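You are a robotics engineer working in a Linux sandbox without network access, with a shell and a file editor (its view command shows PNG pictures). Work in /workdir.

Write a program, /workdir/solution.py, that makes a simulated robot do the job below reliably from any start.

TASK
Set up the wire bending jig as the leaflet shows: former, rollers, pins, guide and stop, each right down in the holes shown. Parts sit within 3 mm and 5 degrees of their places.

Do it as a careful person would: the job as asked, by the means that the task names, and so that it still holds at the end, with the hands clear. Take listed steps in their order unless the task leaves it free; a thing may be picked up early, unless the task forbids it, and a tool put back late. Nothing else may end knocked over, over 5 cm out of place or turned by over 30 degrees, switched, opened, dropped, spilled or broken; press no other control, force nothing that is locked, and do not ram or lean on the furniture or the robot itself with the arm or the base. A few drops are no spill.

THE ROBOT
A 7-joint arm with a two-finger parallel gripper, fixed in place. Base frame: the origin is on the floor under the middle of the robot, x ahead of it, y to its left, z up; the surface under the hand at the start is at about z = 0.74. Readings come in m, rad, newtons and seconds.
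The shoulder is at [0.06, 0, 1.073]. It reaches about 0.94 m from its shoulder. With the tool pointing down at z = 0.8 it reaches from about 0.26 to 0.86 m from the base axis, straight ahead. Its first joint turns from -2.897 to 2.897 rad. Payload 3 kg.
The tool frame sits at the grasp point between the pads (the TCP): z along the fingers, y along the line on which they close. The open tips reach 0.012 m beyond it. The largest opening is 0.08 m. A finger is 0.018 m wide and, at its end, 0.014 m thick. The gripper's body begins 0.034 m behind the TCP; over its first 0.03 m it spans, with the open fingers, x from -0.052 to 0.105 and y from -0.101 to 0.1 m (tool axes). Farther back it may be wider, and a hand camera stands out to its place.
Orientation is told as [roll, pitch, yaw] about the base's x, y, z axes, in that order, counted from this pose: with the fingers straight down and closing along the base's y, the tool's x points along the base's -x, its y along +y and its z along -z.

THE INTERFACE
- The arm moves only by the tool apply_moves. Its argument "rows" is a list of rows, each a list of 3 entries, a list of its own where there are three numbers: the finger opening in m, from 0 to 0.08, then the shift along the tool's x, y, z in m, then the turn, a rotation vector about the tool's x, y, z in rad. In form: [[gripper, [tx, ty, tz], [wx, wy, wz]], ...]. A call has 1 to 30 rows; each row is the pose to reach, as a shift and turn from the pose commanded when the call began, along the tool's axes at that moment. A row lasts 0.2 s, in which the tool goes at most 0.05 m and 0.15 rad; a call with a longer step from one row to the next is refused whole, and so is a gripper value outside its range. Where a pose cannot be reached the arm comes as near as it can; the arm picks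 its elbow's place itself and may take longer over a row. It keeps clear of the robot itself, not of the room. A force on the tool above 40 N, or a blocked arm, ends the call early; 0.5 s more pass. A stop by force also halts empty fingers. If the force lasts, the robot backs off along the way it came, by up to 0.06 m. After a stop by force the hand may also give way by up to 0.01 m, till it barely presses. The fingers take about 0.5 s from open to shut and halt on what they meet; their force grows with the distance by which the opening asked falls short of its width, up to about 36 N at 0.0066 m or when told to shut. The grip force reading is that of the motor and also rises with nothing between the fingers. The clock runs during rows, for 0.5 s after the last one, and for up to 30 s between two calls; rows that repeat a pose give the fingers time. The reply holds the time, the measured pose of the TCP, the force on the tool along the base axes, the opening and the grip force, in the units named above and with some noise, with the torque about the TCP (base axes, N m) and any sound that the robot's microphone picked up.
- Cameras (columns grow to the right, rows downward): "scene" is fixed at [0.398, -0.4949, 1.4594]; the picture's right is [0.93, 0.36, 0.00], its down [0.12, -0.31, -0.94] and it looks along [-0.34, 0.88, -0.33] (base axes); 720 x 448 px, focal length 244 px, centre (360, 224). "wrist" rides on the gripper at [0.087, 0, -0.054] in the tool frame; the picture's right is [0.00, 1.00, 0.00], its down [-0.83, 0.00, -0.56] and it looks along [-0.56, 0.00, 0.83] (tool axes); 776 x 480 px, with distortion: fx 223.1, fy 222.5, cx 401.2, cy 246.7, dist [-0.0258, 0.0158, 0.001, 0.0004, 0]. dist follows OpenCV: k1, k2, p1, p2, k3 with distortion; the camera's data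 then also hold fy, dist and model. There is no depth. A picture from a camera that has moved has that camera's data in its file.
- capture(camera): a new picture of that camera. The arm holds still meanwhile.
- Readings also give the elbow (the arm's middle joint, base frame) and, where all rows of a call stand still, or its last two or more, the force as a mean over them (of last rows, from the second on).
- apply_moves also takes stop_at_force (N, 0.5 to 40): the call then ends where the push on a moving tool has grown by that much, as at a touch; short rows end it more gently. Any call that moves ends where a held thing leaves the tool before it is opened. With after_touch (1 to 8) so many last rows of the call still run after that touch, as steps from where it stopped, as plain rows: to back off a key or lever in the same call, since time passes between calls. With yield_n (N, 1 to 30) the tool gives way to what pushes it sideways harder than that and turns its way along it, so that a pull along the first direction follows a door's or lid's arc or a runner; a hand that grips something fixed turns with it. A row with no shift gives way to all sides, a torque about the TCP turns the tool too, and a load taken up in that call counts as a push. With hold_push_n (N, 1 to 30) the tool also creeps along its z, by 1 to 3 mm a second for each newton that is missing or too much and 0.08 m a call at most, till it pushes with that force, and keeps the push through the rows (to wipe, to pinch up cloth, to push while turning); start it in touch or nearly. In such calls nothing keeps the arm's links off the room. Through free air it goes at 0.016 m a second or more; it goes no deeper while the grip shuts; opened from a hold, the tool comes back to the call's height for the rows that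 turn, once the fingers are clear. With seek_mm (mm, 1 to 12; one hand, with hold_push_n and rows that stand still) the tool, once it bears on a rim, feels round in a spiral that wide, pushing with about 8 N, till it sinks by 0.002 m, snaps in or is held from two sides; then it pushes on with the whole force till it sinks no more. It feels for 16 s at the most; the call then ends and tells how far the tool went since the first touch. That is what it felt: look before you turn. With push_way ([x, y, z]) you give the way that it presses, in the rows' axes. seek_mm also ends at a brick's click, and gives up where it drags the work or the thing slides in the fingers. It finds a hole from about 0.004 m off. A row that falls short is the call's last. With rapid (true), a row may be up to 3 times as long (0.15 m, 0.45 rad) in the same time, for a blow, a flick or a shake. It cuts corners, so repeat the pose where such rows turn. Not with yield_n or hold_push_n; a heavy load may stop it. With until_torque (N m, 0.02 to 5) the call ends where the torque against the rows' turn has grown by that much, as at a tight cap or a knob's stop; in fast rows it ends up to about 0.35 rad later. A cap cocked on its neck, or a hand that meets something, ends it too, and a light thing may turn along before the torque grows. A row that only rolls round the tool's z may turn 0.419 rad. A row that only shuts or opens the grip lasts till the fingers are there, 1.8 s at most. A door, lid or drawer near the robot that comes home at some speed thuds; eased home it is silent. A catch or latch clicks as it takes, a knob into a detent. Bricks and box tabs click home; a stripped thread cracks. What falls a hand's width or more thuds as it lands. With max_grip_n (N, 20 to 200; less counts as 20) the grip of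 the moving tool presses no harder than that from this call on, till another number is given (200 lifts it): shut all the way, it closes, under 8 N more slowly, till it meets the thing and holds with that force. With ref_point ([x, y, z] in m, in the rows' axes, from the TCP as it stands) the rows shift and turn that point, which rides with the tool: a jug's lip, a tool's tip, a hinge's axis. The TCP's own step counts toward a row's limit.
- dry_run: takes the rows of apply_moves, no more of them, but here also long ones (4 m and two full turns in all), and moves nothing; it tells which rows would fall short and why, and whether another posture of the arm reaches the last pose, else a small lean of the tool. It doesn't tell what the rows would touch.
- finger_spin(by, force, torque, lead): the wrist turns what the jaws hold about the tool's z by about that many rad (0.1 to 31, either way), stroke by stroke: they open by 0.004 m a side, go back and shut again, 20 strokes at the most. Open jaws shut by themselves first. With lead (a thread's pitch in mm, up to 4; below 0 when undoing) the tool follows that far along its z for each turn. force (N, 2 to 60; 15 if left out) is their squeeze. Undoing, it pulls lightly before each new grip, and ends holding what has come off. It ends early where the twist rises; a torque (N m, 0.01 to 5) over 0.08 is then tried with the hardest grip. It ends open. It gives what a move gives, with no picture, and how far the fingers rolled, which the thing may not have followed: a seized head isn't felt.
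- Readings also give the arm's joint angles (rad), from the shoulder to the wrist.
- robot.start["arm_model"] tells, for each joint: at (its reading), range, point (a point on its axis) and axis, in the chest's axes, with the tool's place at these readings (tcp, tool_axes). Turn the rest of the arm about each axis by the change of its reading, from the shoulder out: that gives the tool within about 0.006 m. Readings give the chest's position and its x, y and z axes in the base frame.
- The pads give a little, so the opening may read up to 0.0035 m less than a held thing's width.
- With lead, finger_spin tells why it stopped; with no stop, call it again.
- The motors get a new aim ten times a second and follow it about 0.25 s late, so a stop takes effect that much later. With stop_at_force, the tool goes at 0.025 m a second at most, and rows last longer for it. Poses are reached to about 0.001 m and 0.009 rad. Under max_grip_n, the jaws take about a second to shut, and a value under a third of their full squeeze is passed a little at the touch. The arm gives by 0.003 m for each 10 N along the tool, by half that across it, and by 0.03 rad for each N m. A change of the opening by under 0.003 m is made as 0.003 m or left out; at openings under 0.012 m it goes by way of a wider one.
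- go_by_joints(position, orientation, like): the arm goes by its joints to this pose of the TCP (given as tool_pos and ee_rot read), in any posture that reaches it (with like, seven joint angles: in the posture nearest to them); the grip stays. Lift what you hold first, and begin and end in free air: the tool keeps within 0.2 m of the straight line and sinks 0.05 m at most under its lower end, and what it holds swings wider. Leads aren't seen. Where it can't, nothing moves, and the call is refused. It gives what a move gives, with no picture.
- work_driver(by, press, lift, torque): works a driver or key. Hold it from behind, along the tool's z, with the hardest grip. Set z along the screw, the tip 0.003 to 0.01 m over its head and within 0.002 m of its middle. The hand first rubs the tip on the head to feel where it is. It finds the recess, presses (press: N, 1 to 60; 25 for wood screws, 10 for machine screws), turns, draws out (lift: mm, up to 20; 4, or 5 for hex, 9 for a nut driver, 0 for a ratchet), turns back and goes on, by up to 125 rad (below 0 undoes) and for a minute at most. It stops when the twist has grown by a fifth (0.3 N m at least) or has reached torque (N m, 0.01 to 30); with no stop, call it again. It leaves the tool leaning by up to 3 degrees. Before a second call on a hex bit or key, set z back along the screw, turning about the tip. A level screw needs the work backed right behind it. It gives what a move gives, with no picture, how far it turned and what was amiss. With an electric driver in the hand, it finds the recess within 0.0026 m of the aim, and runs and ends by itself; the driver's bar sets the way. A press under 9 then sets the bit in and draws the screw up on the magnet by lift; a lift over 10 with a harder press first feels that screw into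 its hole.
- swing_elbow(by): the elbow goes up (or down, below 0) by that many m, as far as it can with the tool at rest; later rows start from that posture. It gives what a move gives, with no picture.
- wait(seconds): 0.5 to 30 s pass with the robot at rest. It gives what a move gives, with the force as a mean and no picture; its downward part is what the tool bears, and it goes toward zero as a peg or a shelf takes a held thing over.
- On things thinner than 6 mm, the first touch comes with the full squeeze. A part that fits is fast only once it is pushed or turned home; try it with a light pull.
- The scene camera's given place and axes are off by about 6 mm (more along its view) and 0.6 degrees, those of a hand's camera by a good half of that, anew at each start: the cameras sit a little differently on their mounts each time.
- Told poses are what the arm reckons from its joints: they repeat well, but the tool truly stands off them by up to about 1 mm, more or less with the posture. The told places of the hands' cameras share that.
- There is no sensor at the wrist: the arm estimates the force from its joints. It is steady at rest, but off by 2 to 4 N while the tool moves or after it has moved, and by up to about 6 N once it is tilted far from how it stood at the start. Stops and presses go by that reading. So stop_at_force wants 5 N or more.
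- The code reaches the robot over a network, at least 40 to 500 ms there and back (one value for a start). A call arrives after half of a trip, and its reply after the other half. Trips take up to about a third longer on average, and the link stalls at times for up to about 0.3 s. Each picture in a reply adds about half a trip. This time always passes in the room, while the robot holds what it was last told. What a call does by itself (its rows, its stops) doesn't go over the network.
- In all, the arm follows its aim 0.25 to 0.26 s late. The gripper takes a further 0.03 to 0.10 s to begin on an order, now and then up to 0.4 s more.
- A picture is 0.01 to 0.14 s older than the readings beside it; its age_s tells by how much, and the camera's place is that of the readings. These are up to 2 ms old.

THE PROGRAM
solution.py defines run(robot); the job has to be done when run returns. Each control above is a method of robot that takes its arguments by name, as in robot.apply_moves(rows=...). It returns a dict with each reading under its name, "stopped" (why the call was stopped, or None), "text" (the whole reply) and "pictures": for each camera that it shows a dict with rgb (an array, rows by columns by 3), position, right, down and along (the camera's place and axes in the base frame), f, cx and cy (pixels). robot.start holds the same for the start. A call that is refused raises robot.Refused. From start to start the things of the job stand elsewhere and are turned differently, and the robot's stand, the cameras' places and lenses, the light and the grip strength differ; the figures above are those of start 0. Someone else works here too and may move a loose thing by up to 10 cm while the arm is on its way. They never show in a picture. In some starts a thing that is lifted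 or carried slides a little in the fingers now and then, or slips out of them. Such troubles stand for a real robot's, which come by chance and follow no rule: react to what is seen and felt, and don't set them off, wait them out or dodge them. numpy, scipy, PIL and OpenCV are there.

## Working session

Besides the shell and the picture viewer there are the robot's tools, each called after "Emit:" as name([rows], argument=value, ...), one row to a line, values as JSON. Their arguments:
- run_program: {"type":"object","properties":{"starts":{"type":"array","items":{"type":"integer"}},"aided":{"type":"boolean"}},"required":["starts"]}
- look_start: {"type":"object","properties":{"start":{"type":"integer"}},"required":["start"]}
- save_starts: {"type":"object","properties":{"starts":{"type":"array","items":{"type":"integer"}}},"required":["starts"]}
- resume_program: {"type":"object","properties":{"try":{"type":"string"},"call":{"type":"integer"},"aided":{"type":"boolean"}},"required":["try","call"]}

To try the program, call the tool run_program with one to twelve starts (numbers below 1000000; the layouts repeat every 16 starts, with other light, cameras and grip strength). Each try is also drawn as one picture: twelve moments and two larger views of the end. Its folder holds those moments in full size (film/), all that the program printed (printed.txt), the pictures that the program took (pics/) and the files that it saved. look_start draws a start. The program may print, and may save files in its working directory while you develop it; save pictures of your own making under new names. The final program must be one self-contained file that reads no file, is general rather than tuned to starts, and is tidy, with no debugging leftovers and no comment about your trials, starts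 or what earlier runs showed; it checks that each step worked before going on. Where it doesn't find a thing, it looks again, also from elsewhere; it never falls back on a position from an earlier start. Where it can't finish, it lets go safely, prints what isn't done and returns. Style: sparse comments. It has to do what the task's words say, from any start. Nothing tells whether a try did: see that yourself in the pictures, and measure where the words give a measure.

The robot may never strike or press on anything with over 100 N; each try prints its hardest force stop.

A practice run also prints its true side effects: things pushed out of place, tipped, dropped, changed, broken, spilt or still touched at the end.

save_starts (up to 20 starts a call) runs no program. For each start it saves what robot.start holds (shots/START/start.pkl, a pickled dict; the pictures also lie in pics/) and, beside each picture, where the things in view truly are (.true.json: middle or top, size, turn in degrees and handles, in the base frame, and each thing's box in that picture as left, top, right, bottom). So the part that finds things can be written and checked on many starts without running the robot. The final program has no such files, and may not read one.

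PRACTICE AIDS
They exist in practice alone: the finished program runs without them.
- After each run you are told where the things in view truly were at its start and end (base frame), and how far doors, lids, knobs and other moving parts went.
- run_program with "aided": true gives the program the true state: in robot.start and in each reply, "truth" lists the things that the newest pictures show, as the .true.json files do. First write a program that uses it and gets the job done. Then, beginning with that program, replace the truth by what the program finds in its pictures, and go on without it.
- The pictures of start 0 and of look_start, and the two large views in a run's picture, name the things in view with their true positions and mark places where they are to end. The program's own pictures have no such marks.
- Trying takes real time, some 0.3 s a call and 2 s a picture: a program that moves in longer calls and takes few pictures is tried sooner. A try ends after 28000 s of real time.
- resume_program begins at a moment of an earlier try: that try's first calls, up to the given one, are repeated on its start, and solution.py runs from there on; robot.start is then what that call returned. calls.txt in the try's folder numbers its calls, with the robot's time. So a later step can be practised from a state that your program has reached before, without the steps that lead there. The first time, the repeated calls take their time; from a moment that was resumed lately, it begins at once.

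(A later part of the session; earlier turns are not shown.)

```bash
cd /workdir; cat dev/src/50_scene.py dev/src/60_arm.py
```

```text
# ---------------------------------------------------------------- the bench and what stands on it

RACK_SIZE = np.array([210, 90, 18]) * MM
TRAY_HEIGHT = 27 * MM
LEAFLET_LEAN = math.radians(30)
LEAFLET_LENGTH = 0.31
LEAFLET_WIDTH = 0.42
CELL = 3 * MM
WORK_AREA = [0.24, -0.9], [1.08, 0.9]


def shares(views, points, blockers=()):
    """For each material, the share of the views of a point that show it there, and how many views those are."""
    flat = points.reshape(-1, 3)
    counts = np.zeros((len(MATERIALS), len(flat)), np.float32)
    for view in views:
        eye = view.frame[:3, 3]
        steep = np.flatnonzero(np.hypot(*(flat - eye)[:, :2].T) < 2.5 * (eye[2] - flat[:, 2]))
        for box in blockers:
            steep = steep[~box.cuts(eye, flat[steep])]
        counts[view.lookup(view.labels, view.project(flat[steep])), steep] += 1
    counts = counts.reshape(len(MATERIALS), *points.shape[:-1])
    seen = counts[1:].sum(0)
    return dict(zip(MATERIALS, counts / np.maximum(seen, 1))), seen


def patches(mask, least_area, opening=0):
    mask = cv2.morphologyEx(mask.astype(np.uint8), cv2.MORPH_OPEN, disc(opening))
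    count, labels, stats, _ = cv2.connectedComponentsWithStats(mask)
    return [labels == k for k in range(1, count) if stats[k, cv2.CC_STAT_AREA] * CELL ** 2 >= least_area]


def box_round(points, bottom, top, grow=0.0):
    middle, size, degrees = cv2.minAreaRect((points[:, :2] / MM).astype(np.float32))
    half = np.array(size) * MM / 2 + grow
    return box_between([*-half, bottom], [*half, top], pose(rot_z(math.radians(degrees)), [*np.array(middle) * MM, 0]))


def leaflets_on(grid, patch, level):
    """The slabs that leaflets fill, from the straight edges on which they stand toward the robot."""
    columns = np.flatnonzero(patch.any(0))
    edge = grid[patch.argmax(0)[columns], columns]
    while len(edge) * CELL > 0.1:
        pairs = edge[np.random.default_rng(0).integers(len(edge), size=(600, 2))]
        normals = unit(np.cross(pairs[:, 0] - pairs[:, 1], UP))
        near = np.abs(np.einsum("nij,nj->ni", edge - pairs[:, :1], normals)) < 1.5 * CELL
        near &= np.abs(edge[:, 1] - pairs[:, :, 1].mean(1, keepdims=True)) < LEAFLET_WIDTH / 2 + 5 * CELL
        near &= np.abs(normals[:, :1]) > 0.8
        foot = edge[near[near.sum(1).argmax()]]
        if len(foot) * CELL < 0.1:
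            return
        slope, offset = np.polyfit(foot[:, 1], foot[:, 0], 1)
        frame = pose(rot_z(-math.atan(slope)), [offset - CELL / 2, 0, level])
        along = moved(inverse(frame), foot)[:, 1]
        unseen = np.clip(LEAFLET_WIDTH - np.ptp(along), CELL, 8 * CELL)
        yield box_between([0, along.min() - unseen, 0], [0.17, along.max() + unseen, LEAFLET_LENGTH],
                          frame @ pose(rot_y(LEAFLET_LEAN)))
        edge = edge[(edge[:, 1] < foot[:, 1].min()) | (edge[:, 1] > foot[:, 1].max())]


class Scene:
    """What stands on the bench besides the parts, as boxes."""

    def __init__(self, plate, views):
        self.plate, self.views, self.level = plate, views, plate[2, 3] - PLATE_THICKNESS
        self.bench = box_between([0, -2, self.level - 0.5], [2, 2, self.level])
        self.grid = level_grid(*WORK_AREA, CELL, self.level + 3 * MM)
        self.share, seen = shares(views, self.grid)
        self.bare = (self.share["bench"] > 0.6) & (seen >= 2)
        self.covered = (self.share["bench"] < 0.15) & (seen >= 2)
        near, far = np.flatnonzero(self.bare.sum(1) > 10)[[0, -1]]
        self.covered[:near + 5] = False
        self.wall = box_between([self.grid[far, 0, 0], -2, 0], [2, 2, 2])
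        self.blocks = [box_mm([-126, -76, -21], [126, 76, 0], 0, plate)] + self.racks()
        self.trays = [box_round(self.grid[patch], self.level, self.level + TRAY_HEIGHT, CELL)
                      for patch in patches(self.covered & (self.share["red"] > 0.8), 0.008, 9)]
        self.covered &= ~self.blocks[0].lies_under(self.grid, 25 * MM)
        self.leaflets = [slab for patch in patches(self.covered & (self.share["paper"] > 0.4), 0.008, 1)
                         for slab in leaflets_on(self.grid, patch, self.level)]
        self.blockers = self.blocks + self.leaflets
        for box in self.blockers + self.trays + [self.wall]:
            self.covered &= ~box.holds(self.grid, 12 * MM)
        self.things = []

    def racks(self):
        """Rack-sized boxes laid over the wooden patches so that they cover no bench."""
        tops = level_grid(*WORK_AREA, CELL, self.level + RACK_SIZE[2])
        share, seen = shares(self.views, tops)
        worth = np.where(seen >= 3, share["wood"] - 5 * share["bench"], 0).astype(np.float32)
        face = level_grid(-RACK_SIZE / 2 + CELL / 2, RACK_SIZE / 2, CELL, 0).reshape(-1, 3)
        searches = [((0, math.pi / 2), level_grid([-0.07, -0.006], [0.071, 0.007], CELL, 0)),
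                    (np.linspace(-0.04, 0.04, 9), level_grid([-0.003, -0.003], [0.0035, 0.0035], MM, 0))]

        def score(frame):
            return sample(worth, (moved(frame, face) - tops[0, 0])[:, 1::-1] / CELL).mean()

        found = []
        for patch in sorted(patches(worth > 0.5, 0.004, 2), key=np.sum, reverse=True):
            frame = box_round(tops[patch], self.level, self.level + RACK_SIZE[2]).frame
            for turns, slides in searches:
                frame = max((frame @ pose(rot_z(turn)) @ pose(None, slide)
                             for turn in turns for slide in slides.reshape(-1, 3)), key=score)
            if score(frame) > 0.4:
                found.append(Box(frame, RACK_SIZE / 2 + [MM, MM, 0]))
                worth[found[-1].lies_under(tops)] = -5
        return found

    def find_things(self, parts):
        """Boxes over all other footprints, as high as the views show no bare bench through them."""
        left = self.covered.copy()
        for part in parts:
            away = np.linalg.norm(self.grid - part.centre, axis=-1) - part.kind.radius
            left &= (away > 15 * MM) & ((away > 70 * MM) | (self.share[part.kind.colour] < 0.2))
        heights = np.arange(0, 0.25, 5 * MM)
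        open_bench = [cv2.erode((view.labels == MATERIALS.index("bench")).astype(np.uint8), disc(5))
                      for view in self.views]
        self.things = []
        for patch in patches(cv2.morphologyEx(left.astype(np.uint8), cv2.MORPH_CLOSE, disc(2)), 4e-4, 2):
            foot = self.grid[patch]
            if np.ptp(foot, axis=0).max() < 0.4:
                columns = foot[::max(1, len(foot) // 200), None] + heights[:, None] * UP
                through = sum(view.lookup(mask, view.project(columns)) for view, mask in zip(self.views, open_bench))
                height = np.percentile((np.cumsum(through > 0, 1) == 0).sum(1), 95) * 5 * MM
                self.things.append(box_round(foot, self.level, self.level + 1.5 * height + 15 * MM, 2 * CELL))

    def floor(self, points):
        heights = np.full(points.shape[:-1], self.level)
        for box in self.blocks:
            heights[box.lies_under(points)] = box.top
        return heights


class Part:
    def __init__(self, kind, T):
        self.kind, self.T = kind, T

    @property
    def centre(self):
        return moved(self.T, self.kind.middle)

    @property
    def boxes(self):
        return [box.placed(self.T) for box in self.kind.boxes]


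def sightings(scene, views, kinds):
    """For each kind, the places where the views agree on its colour."""
    step = 4 * MM
    grid = level_grid(*WORK_AREA, step, scene.level)
    points = grid[:, :, None] + np.arange(6, 60, 8)[:, None] * MM * UP
    probe, _ = shares(views, points[::2, ::2, 1::2])
    tinted = (np.max([probe[kind.colour] for kind in kinds], (0, 3)) > 0.25).astype(np.uint8)
    tinted = cv2.dilate(cv2.resize(tinted, grid.shape[1::-1], interpolation=cv2.INTER_NEAREST), disc(3))
    points = points[tinted > 0].reshape(-1, 3)
    for box in scene.blockers:
        points = points[~box.holds(points, 3 * MM)]
    share, seen = shares(views, points, scene.blockers)
    empty = share["bench"] + share["wood"] + share["paper"]
    for kind in kinds:
        good = (share[kind.colour] > 0.5) & (empty < 0.25) & (share[kind.colour] * seen > 1.9)
        for tray in scene.trays if kind is STOP else []:
            good &= ~tray.lies_under(points, 8 * MM)
        spots, weights = points[good], share[kind.colour][good] ** 4
        while len(spots):
            tree = cKDTree(spots)
            some = spots[::1 + len(spots) // 300]
            middle = some[np.argmax([weights[group].sum() for group in tree.query_ball_point(some, kind.radius)])]
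            for _ in range(3):
                group = tree.query_ball_point(middle, kind.radius + step)
                middle = np.average(spots[group], 0, weights[group])
            if (spots[group, 2] - scene.floor(spots[group])).min() < 24 * MM:
                yield kind, middle
            rest = np.linalg.norm(spots - middle, axis=1) > kind.radius + 2 * step
            spots, weights = spots[rest], weights[rest]


def stands_alone(kind, centre, views):
    """Whether the colour ends round that place, as it does not on a larger thing."""
    ring = np.column_stack([circle(1.3 * kind.radius + 3 * MM), np.zeros(32)])
    return np.mean([view.lookup(view.colour(kind.colour), view.project(centre + ring @ view.frame[:3, :3].T))
                    for view in views]) < 0.25 * 255


def find_parts(scene, views, kinds):
    """All that may be a part, with its fit, the likeliest first."""
    found = []
    for kind, centre in sightings(scene, views, kinds):
        near = best_views(views, centre, scene.blockers)
        if len(near) >= 2 and stands_alone(kind, centre, near):
            T, fit = locate(kind, centre, near, scene.blockers, scene, count=4)
            dbg('   sight', kind.name, centre, 'fit %.2f' % fit)  #D
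            at_the_jig = max(box.depth(centre) for box in scene.blocks) > -0.18
            if fit > (0.15 if at_the_jig else 0.6):
                found.append((Part(kind, T), fit))
    return sorted(found, key=lambda entry: -entry[1])


def best_views(views, point, blockers, count=4):
    """Near views of that point from sides that differ."""
    around = point + 12 * MM * np.vstack([np.eye(3), -np.eye(3)])
    left = [view for view in views if view.shows(around).all() and unhidden(view, around, blockers).mean() > 0.6]
    chosen = []
    while left and len(chosen) < count:
        def worth(view):
            way = view.frame[:3, 3] - point
            novelty = min([np.linalg.norm(unit(way) - unit(other.frame[:3, 3] - point)) for other in chosen] + [0.6])
            return (novelty + 0.05) / np.linalg.norm(way) ** 1.5
        chosen.append(max(left, key=worth))
        left.remove(chosen[-1])
    return chosen


# ---------------------------------------------------------------- the arm

WIDEST = 0.08
FELL_SHORT = "the arm fell short"
JOINT_SPARE = np.array([0.1] * 6 + [0.4])
STRAIGHT_ELBOW = 0.5
FOREARM = ([box_mm([-52, -58, -30], [52, 125, 30], 8, pose(rot_y(k * math.pi / 3))) for k in range(3)]
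           + [box_mm([-57, -33, -380], [57, 33, 0], 8, pose(rot_z(k * math.pi / 3))) for k in range(3)]
           + [box_mm([-45, 0, -200], [45, 120, 0], 8)])


class Chain:
    """The arm's kinematics, for many postures at once."""

    def __init__(self, start):
        model = start["arm_model"]
        chest = pose(np.array(start["chest axes"], float).T, start["chest position"])
        self.at, self.points = np.array(model["at"], float), moved(chest, model["point"])
        self.axes = unit(np.array(model["axis"], float) @ chest[:3, :3].T)
        self.low, self.high = np.array(model["range"], float).T
        self.tool = chest @ pose(Rotation.from_matrix(np.array(model["tool_axes"]).T).as_matrix(), model["tcp"])

    def forward(self, joints):
        """The tool's poses and each joint's point and axis."""
        T = np.tile(np.eye(4), (len(joints), 1, 1))
        points, axes = [], []
        for point, axis, angles in zip(self.points, self.axes, (joints - self.at).T):
            points.append(T[:, :3, :3] @ point + T[:, :3, 3])
            axes.append(T[:, :3, :3] @ axis)
            step = np.tile(np.eye(4), (len(joints), 1, 1))
            step[:, :3, :3] = rot(angles[:, None] * axis)
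            step[:, :3, 3] = point - step[:, :3, :3] @ point
            T = T @ step
        return T @ self.tool, np.stack(points, 1), np.stack(axes, 1)

    def solve(self, targets, seed=None, rounds=40):
        """Postures with the elbow up that reach the poses, and whether they do."""
        targets = np.reshape(targets, (-1, 4, 4))
        joints = np.zeros((len(targets), 7)) + ([0, 0.5, 0, 1.8, 0, 0.85, 0] if seed is None else seed)
        if seed is None:
            joints[:, 0] = np.arctan2(targets[:, 1, 3], targets[:, 0, 3])
            rest = Rotation.from_matrix(self.forward(joints)[0][:, :3, :3].transpose(0, 2, 1) @ targets[:, :3, :3])
            middle = (self.low[6] + self.high[6]) / 2
            twist = 2 * np.arctan2(*rest.as_quat()[:, 2:].T)
            joints[:, 6] = (twist - middle + math.pi) % (2 * math.pi) - math.pi + middle
        low, high = self.low + JOINT_SPARE, self.high - JOINT_SPARE
        low[3] = STRAIGHT_ELBOW
        for _ in range(rounds):
            joints = np.clip(joints, low, high)
            tools, points, axes = self.forward(joints)
            miss = np.hstack([targets[:, :3, 3] - tools[:, :3, 3],
                              0.3 * rotvec(targets[:, :3, :3] @ tools[:, :3, :3].transpose(0, 2, 1))])
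            reached = np.linalg.norm(miss, axis=1) < 0.5 * MM
            if reached.all():
                break
            pull = np.concatenate([np.cross(axes, tools[:, None, :3, 3] - points), 0.3 * axes], -1)
            drift = (pull @ miss[..., None])[..., 0]
            pull *= ~((joints <= low) & (drift < 0) | (joints >= high) & (drift > 0))[..., None]
            damping = (2e-5 + 0.3 * (miss ** 2).sum(1))[:, None, None] * np.eye(6)
            joints = joints + (pull @ np.linalg.solve(pull.transpose(0, 2, 1) @ pull + damping, miss[..., None]))[..., 0]
        return np.clip(joints, low, high), reached & (np.abs(joints[:, 2]) < 1.5)

    def wrists(self, joints):
        """Frames at the sixth joint, with z along the forearm and y along that joint's axis."""
        _, points, axes = self.forward(joints)
        frames = np.tile(np.eye(4), (len(joints), 1, 1))
        frames[:, :3] = np.stack([np.cross(axes[:, 5], axes[:, 4]), axes[:, 5], axes[:, 4], points[:, 5]], -1)
        return frames


def tool_of(reading):
    return pose(Rotation.from_euler("xyz", reading["ee_rot"]).as_matrix() @ TOOL_DOWN, reading["tool_pos"])


def line(A, B, step=30 * MM, turn=0.11):
    """The poses after A on the straight way to B."""
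    distance, angle = apart(A, B)
    count = max(1, math.ceil(max(distance / step, angle / turn)))
    return [between(A, B, k / count) for k in range(1, count + 1)]


def thinned(start, poses, step):
    """Leaves out the poses that rows of that length can skip."""
    kept = [start]
    for here, after in zip(poses, poses[1:]):
        if np.greater(apart(kept[-1], after), (step, 0.13)).any():
            kept.append(here)
    return kept[1:] + poses[-1:]


class Arm:
    """Moves the arm and keeps track of the pose that it was last told."""

    def __init__(self, robot):
        self.robot, self.chain = robot, Chain(robot.start)
        self.reading = robot.start
        self.aim, self.opening = self.tool, float(np.clip(self.width, 0, WIDEST))
        self.mount = Mount(inverse(self.tool) @ camera_frame(robot.start["pictures"]["wrist"]))

    @property
    def tool(self):
        return tool_of(self.reading)

    @property
    def width(self):
        return self.reading["grip_width"]

    @property
    def joints(self):
        return np.array(self.reading["joint angles"], float)

    def rows(self, poses):
        steps = [inverse(self.aim) @ T for T in poses]
        return [[self.opening, step[:3, 3].tolist(), rotvec(step[:3, :3]).tolist()] for step in steps]

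    def follow(self, poses, opening=None, **options):
        """Goes through the poses and comes to rest. Gives the reason if the arm stopped on the way, else None."""
        if opening is not None:
            self.opening = float(min(opening, WIDEST))
        for first in range(0, len(poses), 29):
            batch = list(poses[first:first + 29])
            self.reading = self.robot.apply_moves(rows=self.rows(batch + batch[-1:]), **options)
            self.aim = batch[-1]
            if not self.reading["stopped"] and self.lags(2.5 * MM, 0.02):
                dbg('   lag', apart(self.aim, self.tool), self.joints, self.reading['text'][:200].replace('\n', ' '))  #D
                self.reading = self.robot.wait(seconds=1.0)
            reason = self.reading["stopped"] or (FELL_SHORT if self.lags(6 * MM, 0.06) else None)
            if reason or self.lags(2.5 * MM, 0.02):
                dbg('   off', apart(self.aim, self.tool), reason and reason[:40])  #D
                self.aim = self.tool
            if reason:
                return reason
        return None

    def lags(self, distance, angle):
        return np.greater(apart(self.aim, self.tool), (distance, angle)).any()

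    def go(self, T, step=30 * MM, **options):
        return self.follow(line(self.aim, T, step), **options)

    def shift(self, by, step=10 * MM, **options):
        return self.go(shifted(self.aim, by), step, **options)

    def trim(self, T):
        """Makes up for what the tool lags behind its aim, so that it stands at T."""
        tool = self.tool
        lag = rot(0.5 * rotvec(self.aim[:3, :3] @ tool[:3, :3].T))
        return self.go(pose(lag @ T[:3, :3], T[:3, 3] + self.aim[:3, 3] - tool[:3, 3]), 5 * MM)

    def grip(self, opening):
        return self.follow([self.aim] * 3, opening)

    def raise_elbow(self):
        """The elbow drifts sideways as the tool moves, and the plans count on its being up."""
        if abs(self.joints[2]) > 0.35:
            self.reading = self.robot.swing_elbow(by=0.3)

    def look(self):
        return View(self.robot.capture(camera="wrist")["pictures"]["wrist"], self.mount, self.width)
```

```bash
cd /workdir; cat dev/src/70_plan.py
```

```text
# ---------------------------------------------------------------- planning grips and ways

BACK_OFF = 40 * MM
PAD_MIDDLE = 3 * MM
PICK_PLAY = 12 * MM
RELEASE_PLAY = 8 * MM
REGRIP_COST = 1.2

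# Where the pads take a part (mm, degrees): x, height, the height they must stay above, turn (None if round), width.
# Those with no such floor are for a part that lies with its pegs up.
Handle = collections.namedtuple("Handle", "x height floor turn width cost")
BLOCK_HANDLES = [Handle(0, 18, 0, 0, 19.2, 0), Handle(0, 18, 0, 90, 43.4, 0.05), Handle(0, 25, 0, 90, 43.4, 0.2),
                 Handle(12.5, 18, 0, 0, 19.2, 0.4), Handle(-12.5, 18, 0, 0, 19.2, 0.4),
                 Handle(0, 10, None, 90, 43.4, 0.3), Handle(0, 10, None, 0, 19.2, 0.3)]
HANDLES = {FORMER: [Handle(0, 24, 12.6, None, 21.6, 0), Handle(5, 8, 0, 0, 64.6, 0.5), Handle(-4.3, 8, 0, 90, 52.3, 0.8),
                    Handle(5, 5, None, 0, 64.6, 0.5), Handle(-4.3, 5, None, 90, 52.3, 0.8)],
           ROLLER: [Handle(0, 10, 0, None, 30.6, 0), Handle(0, 25, 14.4, None, 15.7, 0.1), Handle(0, 7, None, None, 30.6, 0.3)],
           PIN: [Handle(0, 17, 0, None, 14.6, 0), Handle(0, 25, 0, None, 14.6, 0.1), Handle(0, 10, None, None, 14.6, 0.3)],
           GUIDE: BLOCK_HANDLES, STOP: BLOCK_HANDLES}
SEAT = box_mm([-300, -300, -200], [300, 300, -0.5], 0)

# How a part may be left on the bench when it cannot go into holes at once, the best first: degrees about its x and y.
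BLOCK_RESTS = [(0, 0), (90, 0), (0, 90), (70, 0), (110, 0), (0, 105)]
RESTS = {FORMER: [(0, 0), (25, 0), (-25, 0), (55, 0), (-55, 0), (0, -45), (0, 90), (90, 0), (-90, 0), (0, -90)],
         ROLLER: [(0, 0), (0, 90), (0, 110)], PIN: [(0, 0), (0, 90), (0, 65), (0, 115)],
         GUIDE: BLOCK_RESTS, STOP: BLOCK_RESTS}


def backed(tools, distance):
    return tools @ pose(None, [0, 0, -distance])


def hand_boxes(opening):
    return finger_boxes(min(opening, WIDEST)) + HAND_BODY


@functools.lru_cache(None)
def grips_of(kind):
    """Poses of the tool in the part's frame, their handles and their costs."""
    frames, handles, costs = [], [], []
    for handle in HANDLES[kind]:
        some = []
        turns = range(0, 360, 15) if handle.turn is None else (handle.turn, handle.turn + 180)
        pitches = range(100, 261, 10) if handle.floor is None else range(-90, 91, 5)
        for turn, pitch in itertools.product(np.radians(turns if kind is FORMER else turns[:1]), np.radians(pitches)):
            side = math.sin(pitch)
            corner = 9 * (abs(math.cos(pitch)) + abs(side))
            height = handle.height if handle.floor is None else max(handle.height, handle.floor + 2.5 + corner)
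            middle = pose(rot_z(turn), [handle.x * MM, 0, height * MM])
            for overhang, extra in ((corner, 0), (7.5, 0.15), (5, 0.35))[:3 if abs(side) > 0.3 else 1]:
                pads = pose(rot_y(pitch) @ TOOL_DOWN, [np.sign(side) * (corner - overhang) * MM, 0, 0])
                some.append((middle @ backed(pads, PAD_MIDDLE), handle.cost + extra))
        room = slack([frame for frame, _ in some], hand_boxes((handle.width + 10) * MM), kind.boxes)
        for frame, cost in itertools.compress(some, room > 0):
            frames.append(frame)
            handles.append(handle)
            costs.append(cost)
    return np.array(frames), handles, np.array(costs)


def squared(hold, handle):
    """The part's pose in the tool after the shutting fingers have turned and centred it."""
    closing = hold[1, :3]
    normal = unit(closing * [1, 1, 0]) if handle.turn is None else rot_z(math.radians(handle.turn))[:, 1]
    turn = hold[:3, :3] @ turn_onto(normal * np.sign(normal @ closing), closing)
    pads = moved(inverse(hold), PAD_MIDDLE * UP)
    middle = pads - normal * (normal @ (pads - [handle.x * MM, 0, 0]))
    return pose(turn, moved(hold, middle) * [1, 0, 1] - turn @ middle)


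def twisted(kind, T, pick, twist):
    """The pick with the tool turned by twist, or None if the fingers would not then shut well on the part."""
    tool, handle = pick.tool @ pose(twist), pick.handle
    x, y, z = moved(inverse(tool) @ T, kind.skin).T
    y = y[(np.abs(x) < 10 * MM) & (z < 13 * MM)]
    if not len(y) or np.ptp(y) > min((handle.width + 20) * MM, WIDEST - PICK_PLAY):
        return None
    tool = tool @ pose(None, [0, (y.min() + y.max()) / 2, 0])
    hold = squared(inverse(tool) @ T, handle)
    askew = apart(hold, inverse(tool) @ T)[1]
    pads = moved(inverse(hold), PAD_MIDDLE * UP) / MM
    cost = handle.cost + 4 * askew ** 2 + 0.006 * ((abs(pads[0]) - abs(handle.x)) ** 2 + pads[1] ** 2)
    return Pick(cost, tool, 2 * round((np.ptp(y) + PICK_PLAY) / 2, 3), hold, handle) if askew < 0.5 else None


def viewpoint(camera, target, distance, yaw, pitch, up):
    """The tool's pose that puts the target that far from the camera, up rad above the picture's middle."""
    turn = rot_z(yaw) @ rot_y(pitch) @ TOOL_DOWN
    return pose(turn, target - turn @ (camera[:3, 3] + distance * rot_y(up) @ camera[:3, 2]))


def lean_cost(ups):
    """ups are the upward direction in the axes of each tool pose."""
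    lean, slope = np.arccos(np.clip(-ups[..., 2], -1, 1)), np.abs(ups[..., 1])
    return np.where((lean < 1.4) & (slope < 0.55), 0.5 * lean ** 2 + 0.1 * lean + 2 * slope, np.inf)


# A way to take a part, and one to leave it: its pose then, and whether that is in holes.
Pick = collections.namedtuple("Pick", "cost tool opening hold handle")
Transfer = collections.namedtuple("Transfer", "cost pick goal seats")


class Planner:
    def __init__(self, chain, scene, others, chance):
        self.chain, self.scene, self.others, self.chance = chain, scene, others, chance
        self.obstacles = ([scene.bench, scene.wall] + scene.blockers + scene.trays + scene.things
                          + [box for part in others for box in part.boxes])

    def postures(self, tools, seed=None, overlap=0.0):
        """The postures for the poses and what they cost: infinite where out of reach or not clear."""
        joints, reached = self.chain.solve(tools, seed)
        room = slack(self.chain.wrists(joints), FOREARM, self.obstacles)
        cost = (0.8 * ramp(joints[:, 3], 0.95, 0.5) + 0.3 * np.abs(joints[:, 2]) + 0.3 * (1 - room / AMPLE) ** 2
                + 0.03 * np.abs(joints[:, 6]))
        return joints, np.where(reached & (room >= -overlap), cost, np.inf)

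    def rate(self, tools, openings, overlap=0.0):
        """What it costs to come to these poses and to leave them along the fingers."""
        cost = lean_cost(tools[:, 2])
        for opening in np.unique(openings):
            k = np.flatnonzero((openings == opening) & np.isfinite(cost))
            for distance, weight in ((0, 0.3), (BACK_OFF / 2, 0.3), (BACK_OFF, 0.1)):
                room = slack(backed(tools[k], distance), hand_boxes(opening), self.obstacles)
                cost[k] += np.where(room >= -overlap, weight * (1 - room / AMPLE) ** 2, np.inf)
                k = k[room >= -overlap]
        k = np.flatnonzero(np.isfinite(cost))
        if len(k):
            joints, posture = self.postures(tools[k], overlap=overlap)
            cost[k] += posture
            for near in (backed(tools[k], BACK_OFF), pose(None, BACK_OFF * UP) @ tools[k]):
                cost[k[~self.chain.solve(near, joints, 12)[1]]] = np.inf
        return cost

    def cheapest(self, kind, places, picks, seats, extra=0.0, limit=np.inf):
        """The best transfer by one of the picks to one of the places, if there is one that costs less than limit."""
        if not (len(places) and picks):
            return None
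        goals = np.array([kind.alike(place) for place in places]).reshape(-1, 4, 4)
        frames, costs = np.array([inverse(pick.hold) for pick in picks]), np.array([pick.cost + extra for pick in picks])
        openings = np.array([pick.handle.width * MM + RELEASE_PLAY for pick in picks])
        bounds = lean_cost(goals[:, 2, :3] @ frames[:, :3, :3]).T + costs
        order, best = np.argsort(bounds, axis=None)[:np.isfinite(bounds).sum()], None
        for first in range(0, len(order), 400):
            goal, grip = np.unravel_index(order[first:first + 400], bounds.shape)
            if bounds[goal[0], grip[0]] >= limit:
                break
            rated = self.rate(goals[goal] @ frames[grip], openings[grip]) + costs[grip]
            k = rated.argmin()
            if rated[k] < limit:
                limit, best = rated[k], Transfer(rated[k], picks[grip[k]], goals[goal[k]], seats)
        return best

    def vacant(self, kind, goals, spare):
        boxes = [box for part in self.others for box in part.boxes] + self.scene.things + self.scene.leaflets
        return np.array(goals)[slack(goals, kind.boxes, boxes) > spare]

    def spare_holes(self, kind):
        """Free seats along the plate's rim, where a part can be stood up and taken anew."""
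        goals = []
        for hole, turn in itertools.product(HOLES, range(0, 360, 360 if kind.symmetry == "round" else 90)):
            T = pose(rot_z(math.radians(turn)), hole) @ pose(None, -kind.pegs[0])
            pegs = moved(T, kind.pegs)
            on_plate = (np.abs(pegs[:, :2]) < [4.5 * PITCH, 2.5 * PITCH]).all()
            if on_plate and (np.abs(T[:2, 3]) > [3.2 * PITCH, 1.2 * PITCH]).any():
                goals.append(self.scene.plate @ T)
        return self.vacant(kind, goals, 3 * MM)

    def spare_bench(self, kind, rest):
        """Poses on the open bench with the part tilted as rest."""
        grid = self.scene.grid
        free = self.scene.bare.copy()
        for part in self.others:
            free &= np.linalg.norm(grid - part.centre, axis=-1) > part.kind.radius
        room = np.minimum(ndimage.distance_transform_edt(np.pad(free, 1))[1:-1, 1:-1] * CELL, 0.11)
        worth = room - 0.2 * np.abs(np.hypot(grid[..., 0], grid[..., 1]) - 0.55)
        worth -= 0.05 * np.linalg.norm(grid - self.scene.plate[:3, 3] - [0, 0.15, 0], axis=-1)
        goals = []
        for _ in range(3):
            spot = grid.reshape(-1, 3)[worth.argmax()]
            worth[np.linalg.norm(grid - spot, axis=-1) < 0.1] = -1
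            for turn in range(0, 360, 360 if kind.symmetry == "round" and rest[2, 2] > 0.99 else 30):
                R = rot_z(math.radians(turn)) @ rest
                place = spot - R @ kind.middle
                goals.append(pose(R, [*place[:2], self.scene.level - (kind.corners @ R.T)[:, 2].min()]))
        return self.vacant(kind, goals, 0.9 * AMPLE)

    def picks(self, kind, T):
        """The grips that lie square on the part and can be reached."""
        frames, handles, costs = grips_of(kind)
        widths = np.array([handle.width for handle in handles]) * MM
        if kind.symmetry == "round":
            T = pose(rot_z(math.atan2(T[1, 2], T[0, 2])) @ rot_y(tilt_of(T)), T[:3, 3])
        poses = np.array(kind.alike(T))
        rated = np.full((len(poses), len(frames)), np.inf)
        openings = np.zeros_like(rated)
        for play, extra in ((PICK_PLAY, 0), (7 * MM, 0.6)):
            which, grip = np.nonzero(np.isinf(rated))
            openings[which, grip] = widths[grip] + play
            rated[which, grip] = self.rate(poses[which] @ frames[grip], openings[which, grip]) + costs[grip] + extra
        return [Pick(rated[which, k], poses[which] @ frames[k], openings[which, k], inverse(frames[k]), handles[k])
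                for k, which in enumerate(rated.argmin(0)) if np.isfinite(rated[which, k])]

    def askew_picks(self, kind, T):
        """For a part in a tight place: grips that are twisted at random, and bred for the room that they leave."""
        pool = [Pick(cost, alike @ frame, 0, inverse(frame), handle)
                for alike in kind.alike(T) for frame, handle, cost in zip(*grips_of(kind))]
        for spread, overlap in ((0.25, 30 * MM), (0.15, 15 * MM), (0.08, 6 * MM), (0.04, 0)):
            twists = rot(self.chance.normal(0, spread, (2500, 3)))
            brood = [twisted(kind, T, pool[self.chance.integers(len(pool))], twist) for twist in twists]
            brood = [pick for pick in brood if pick]
            rated = self.rate(np.array([pick.tool for pick in brood]), np.array([pick.opening for pick in brood]), overlap)
            brood = [pick._replace(cost=pick.cost + cost) for pick, cost in zip(brood, rated) if np.isfinite(cost)]
            sound = (pick for pick in sorted(brood, key=lambda pick: pick.cost)
                     if slack(inverse(T) @ pick.tool, hand_boxes(pick.opening), kind.boxes)[0] > 0
                     and slack(inverse(pick.hold), hand_boxes(pick.handle.width * MM + RELEASE_PLAY), kind.boxes + [SEAT])[0] > 0)
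            pool = list(itertools.islice(sound, 40))
            if not pool:
                break
        return pool

    def push(self, kind, T):
        """Poses between which the shut fingers slide a part that cannot be gripped to where it can; else None."""
        points, boxes = moved(T, kind.skin), [box.placed(T) for box in kind.boxes]
        turns = [pose(rot_z(yaw) @ rot_y(pitch) @ TOOL_DOWN)
                 for yaw in np.radians(range(0, 360, 30)) for pitch in (0, -0.35, -0.7)]
        for length, heading in itertools.product((0.035, 0.07, 0.12), self.chance.permutation(24) * math.pi / 12):
            way = rot_z(heading)[:, 0]
            steps = np.linspace(0, length, 8)[:, None] * way
            room = slack([shifted(T, step + 3 * MM * UP) for step in steps], kind.boxes, self.obstacles)
            if room.min() < min(room[0], 0) - MM:
                continue
            tip = moved(T, kind.middle)
            tip = tip - (((tip - points) @ way).max() + 8 * MM) * way
            tip[2] = points[:, 2].min() + 13 * MM
            ends = np.array([shifted(backed(turn, 7 * MM), tip) for turn in turns])
            starts = pose(None, -14 * MM * way) @ ends
            cost = np.where((slack(starts, hand_boxes(0), boxes) > 0) & (slack(ends, HAND_BODY, boxes) > 0), 0, np.inf)
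            for tools in (starts, *(pose(None, step) @ ends for step in steps[1::2])):
                k = np.flatnonzero(np.isfinite(cost))
                cost[k] += self.rate(tools[k], 0 * k)
            if np.isfinite(cost).any() and self.picks(kind, shifted(T, steps[-1])):
                return starts[cost.argmin()], shifted(ends[cost.argmin()], steps[-1])
        return None

    def stages(self, kind, seat, lying):
        """Where a part may be left, the best first: further grips, whether in holes, and the places."""
        if seat is not None:
            yield 0, True, self.vacant(kind, [seat], -3 * MM)
            yield 1, True, self.spare_holes(kind)
        for k, rest in enumerate(RESTS[kind]):
            yield 3.5 + 0.3 * k if k else 1.7, False, self.spare_bench(kind, rot(np.radians([*rest, 0])))
        yield 7, False, self.spare_bench(kind, lying[:3, :3])

    def transfer(self, kind, picks, seat, regrip_cost=REGRIP_COST):
        """The best way to the seat, or to a place from which the part can be brought nearer to it; else None."""
        best, better = None, []
        for regrips, seats, places in self.stages(kind, seat, picks[0].tool @ picks[0].hold) if picks else []:
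            limit, left = best.cost if best else np.inf, places
            if regrips * regrip_cost + min(pick.cost for pick in picks) >= limit:
                break
            for _ in range(6):
                way = self.cheapest(kind, left, picks, seats, regrips * regrip_cost, limit)
                onward = self.picks(kind, way.goal) if way and better else []
                if not way or not better or any(self.cheapest(kind, aims, onward, True) for aims in better):
                    best = way or best
                    break
                left = [place for place in left if max(apart(kind.nearest_alike(place, way.goal), way.goal)) > MM]
            better.append(places)
        return best

    def viewpoints(self, point, camera, joints, count=3):
        """Clear poses from which the camera sees that point near by and from different sides."""
        radial = math.atan2(point[1], point[0]) + self.chance.uniform(-0.17, 0.17)
        tools = np.array([viewpoint(camera, point, distance, radial + yaw, pitch, 0.15) for distance in (0.15, 0.2, 0.26)
                          for yaw in np.radians(np.arange(-120, 121, 20)) for pitch in (0.25, 0, -0.3, -0.6)])
        tools = tools[slack(tools, hand_boxes(WIDEST), self.obstacles) >= AMPLE]
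        postures, cost = self.postures(tools)
        cost += lean_cost(tools[:, 2])
        eyes = (tools @ camera)[:, :3, 3]
        around = point + 12 * MM * np.vstack([np.eye(3), -np.eye(3)])
        hiding = [box for box in self.obstacles if not box.holds(point, 2 * MM)]
        seen = np.array([1 - np.any([box.cuts(eye, around) for box in hiding], 0).mean() for eye in eyes])
        worth = (seen + 0.1) / np.linalg.norm(eyes - point, axis=1) ** 1.5 / (1 + cost)
        ways, chosen = unit(eyes - point), []
        novelty = np.full(len(tools), 0.6)
        for _ in range(min(count, np.count_nonzero(worth))):
            chosen.append((worth * novelty).argmax())
            novelty = np.minimum(novelty, np.linalg.norm(ways - ways[chosen[-1]], axis=1))
        return tools[list(min(itertools.permutations(chosen),
                              key=lambda order: np.abs(np.diff([joints, *postures[list(order)]], axis=0)).sum()))]

    def route(self, start, joints, goal, boxes):
        """Poses from start to goal along which the boxes on the tool, and the forearm, keep clear."""
        ends = np.array([joints, self.chain.solve(goal, rounds=80)[0][0]])
        need = min(0.7 * AMPLE, *slack([start, goal], boxes, self.obstacles)) - 0.5 * MM
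        a, b = start[:3, 3], goal[:3, 3]
        ways = [([a, b], 0, 1)]
        for rise, retreat in itertools.product((0, 0.04, 0.09, 0.16, 0.24), (0, 0.06, 0.14, 0.24)):
            height = max(a[2], b[2]) + rise
            vias = [np.array([*(end[:2] - unit(end[:2]) * min(retreat, max(np.linalg.norm(end[:2]) - 0.45, 0))), height])
                    for end in (a, b)]
            ways.append(([a, *vias, b], 1, 2))
        best, most = None, -np.inf
        for corners, first, last in sorted(ways, key=lambda way: np.linalg.norm(np.diff(way[0], axis=0), axis=1).sum()):
            places, shares_turned = [a], [0.0]
            for k, (here, there) in enumerate(zip(corners, corners[1:])):
                turns = np.abs(ends[1] - ends[0]).max() + apart(start, goal)[1] if k == first else 0
                steps = math.ceil(max(np.linalg.norm(there - here) / (15 * MM), turns / 0.09, 1))
                places += list(np.linspace(here, there, steps + 1)[1:])
                shares_turned += list(np.linspace(k > first, k >= first, steps + 1)[1:])
            share = np.array(shares_turned)[:, None]
            seeds = ends[0] + share * (ends[1] - ends[0])
            tools = self.chain.forward(seeds)[0]
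            errors = [rotvec(T[:3, :3] @ tool[:3, :3].T) for T, tool in ((start, tools[0]), (goal, tools[-1]))]
            tools[:, :3, :3] = rot((1 - share) * errors[0] + share * errors[1]) @ tools[:, :3, :3]
            tools[:, :3, 3] = places
            room = slack(tools, boxes, self.obstacles).min()
            if room > most and np.isfinite(self.postures(tools[2:], seeds[2:])[1]).all():
                best, most = list(tools[1:]), room
                if room >= need:
                    break
        return best if most >= min(need, 0) else None
```

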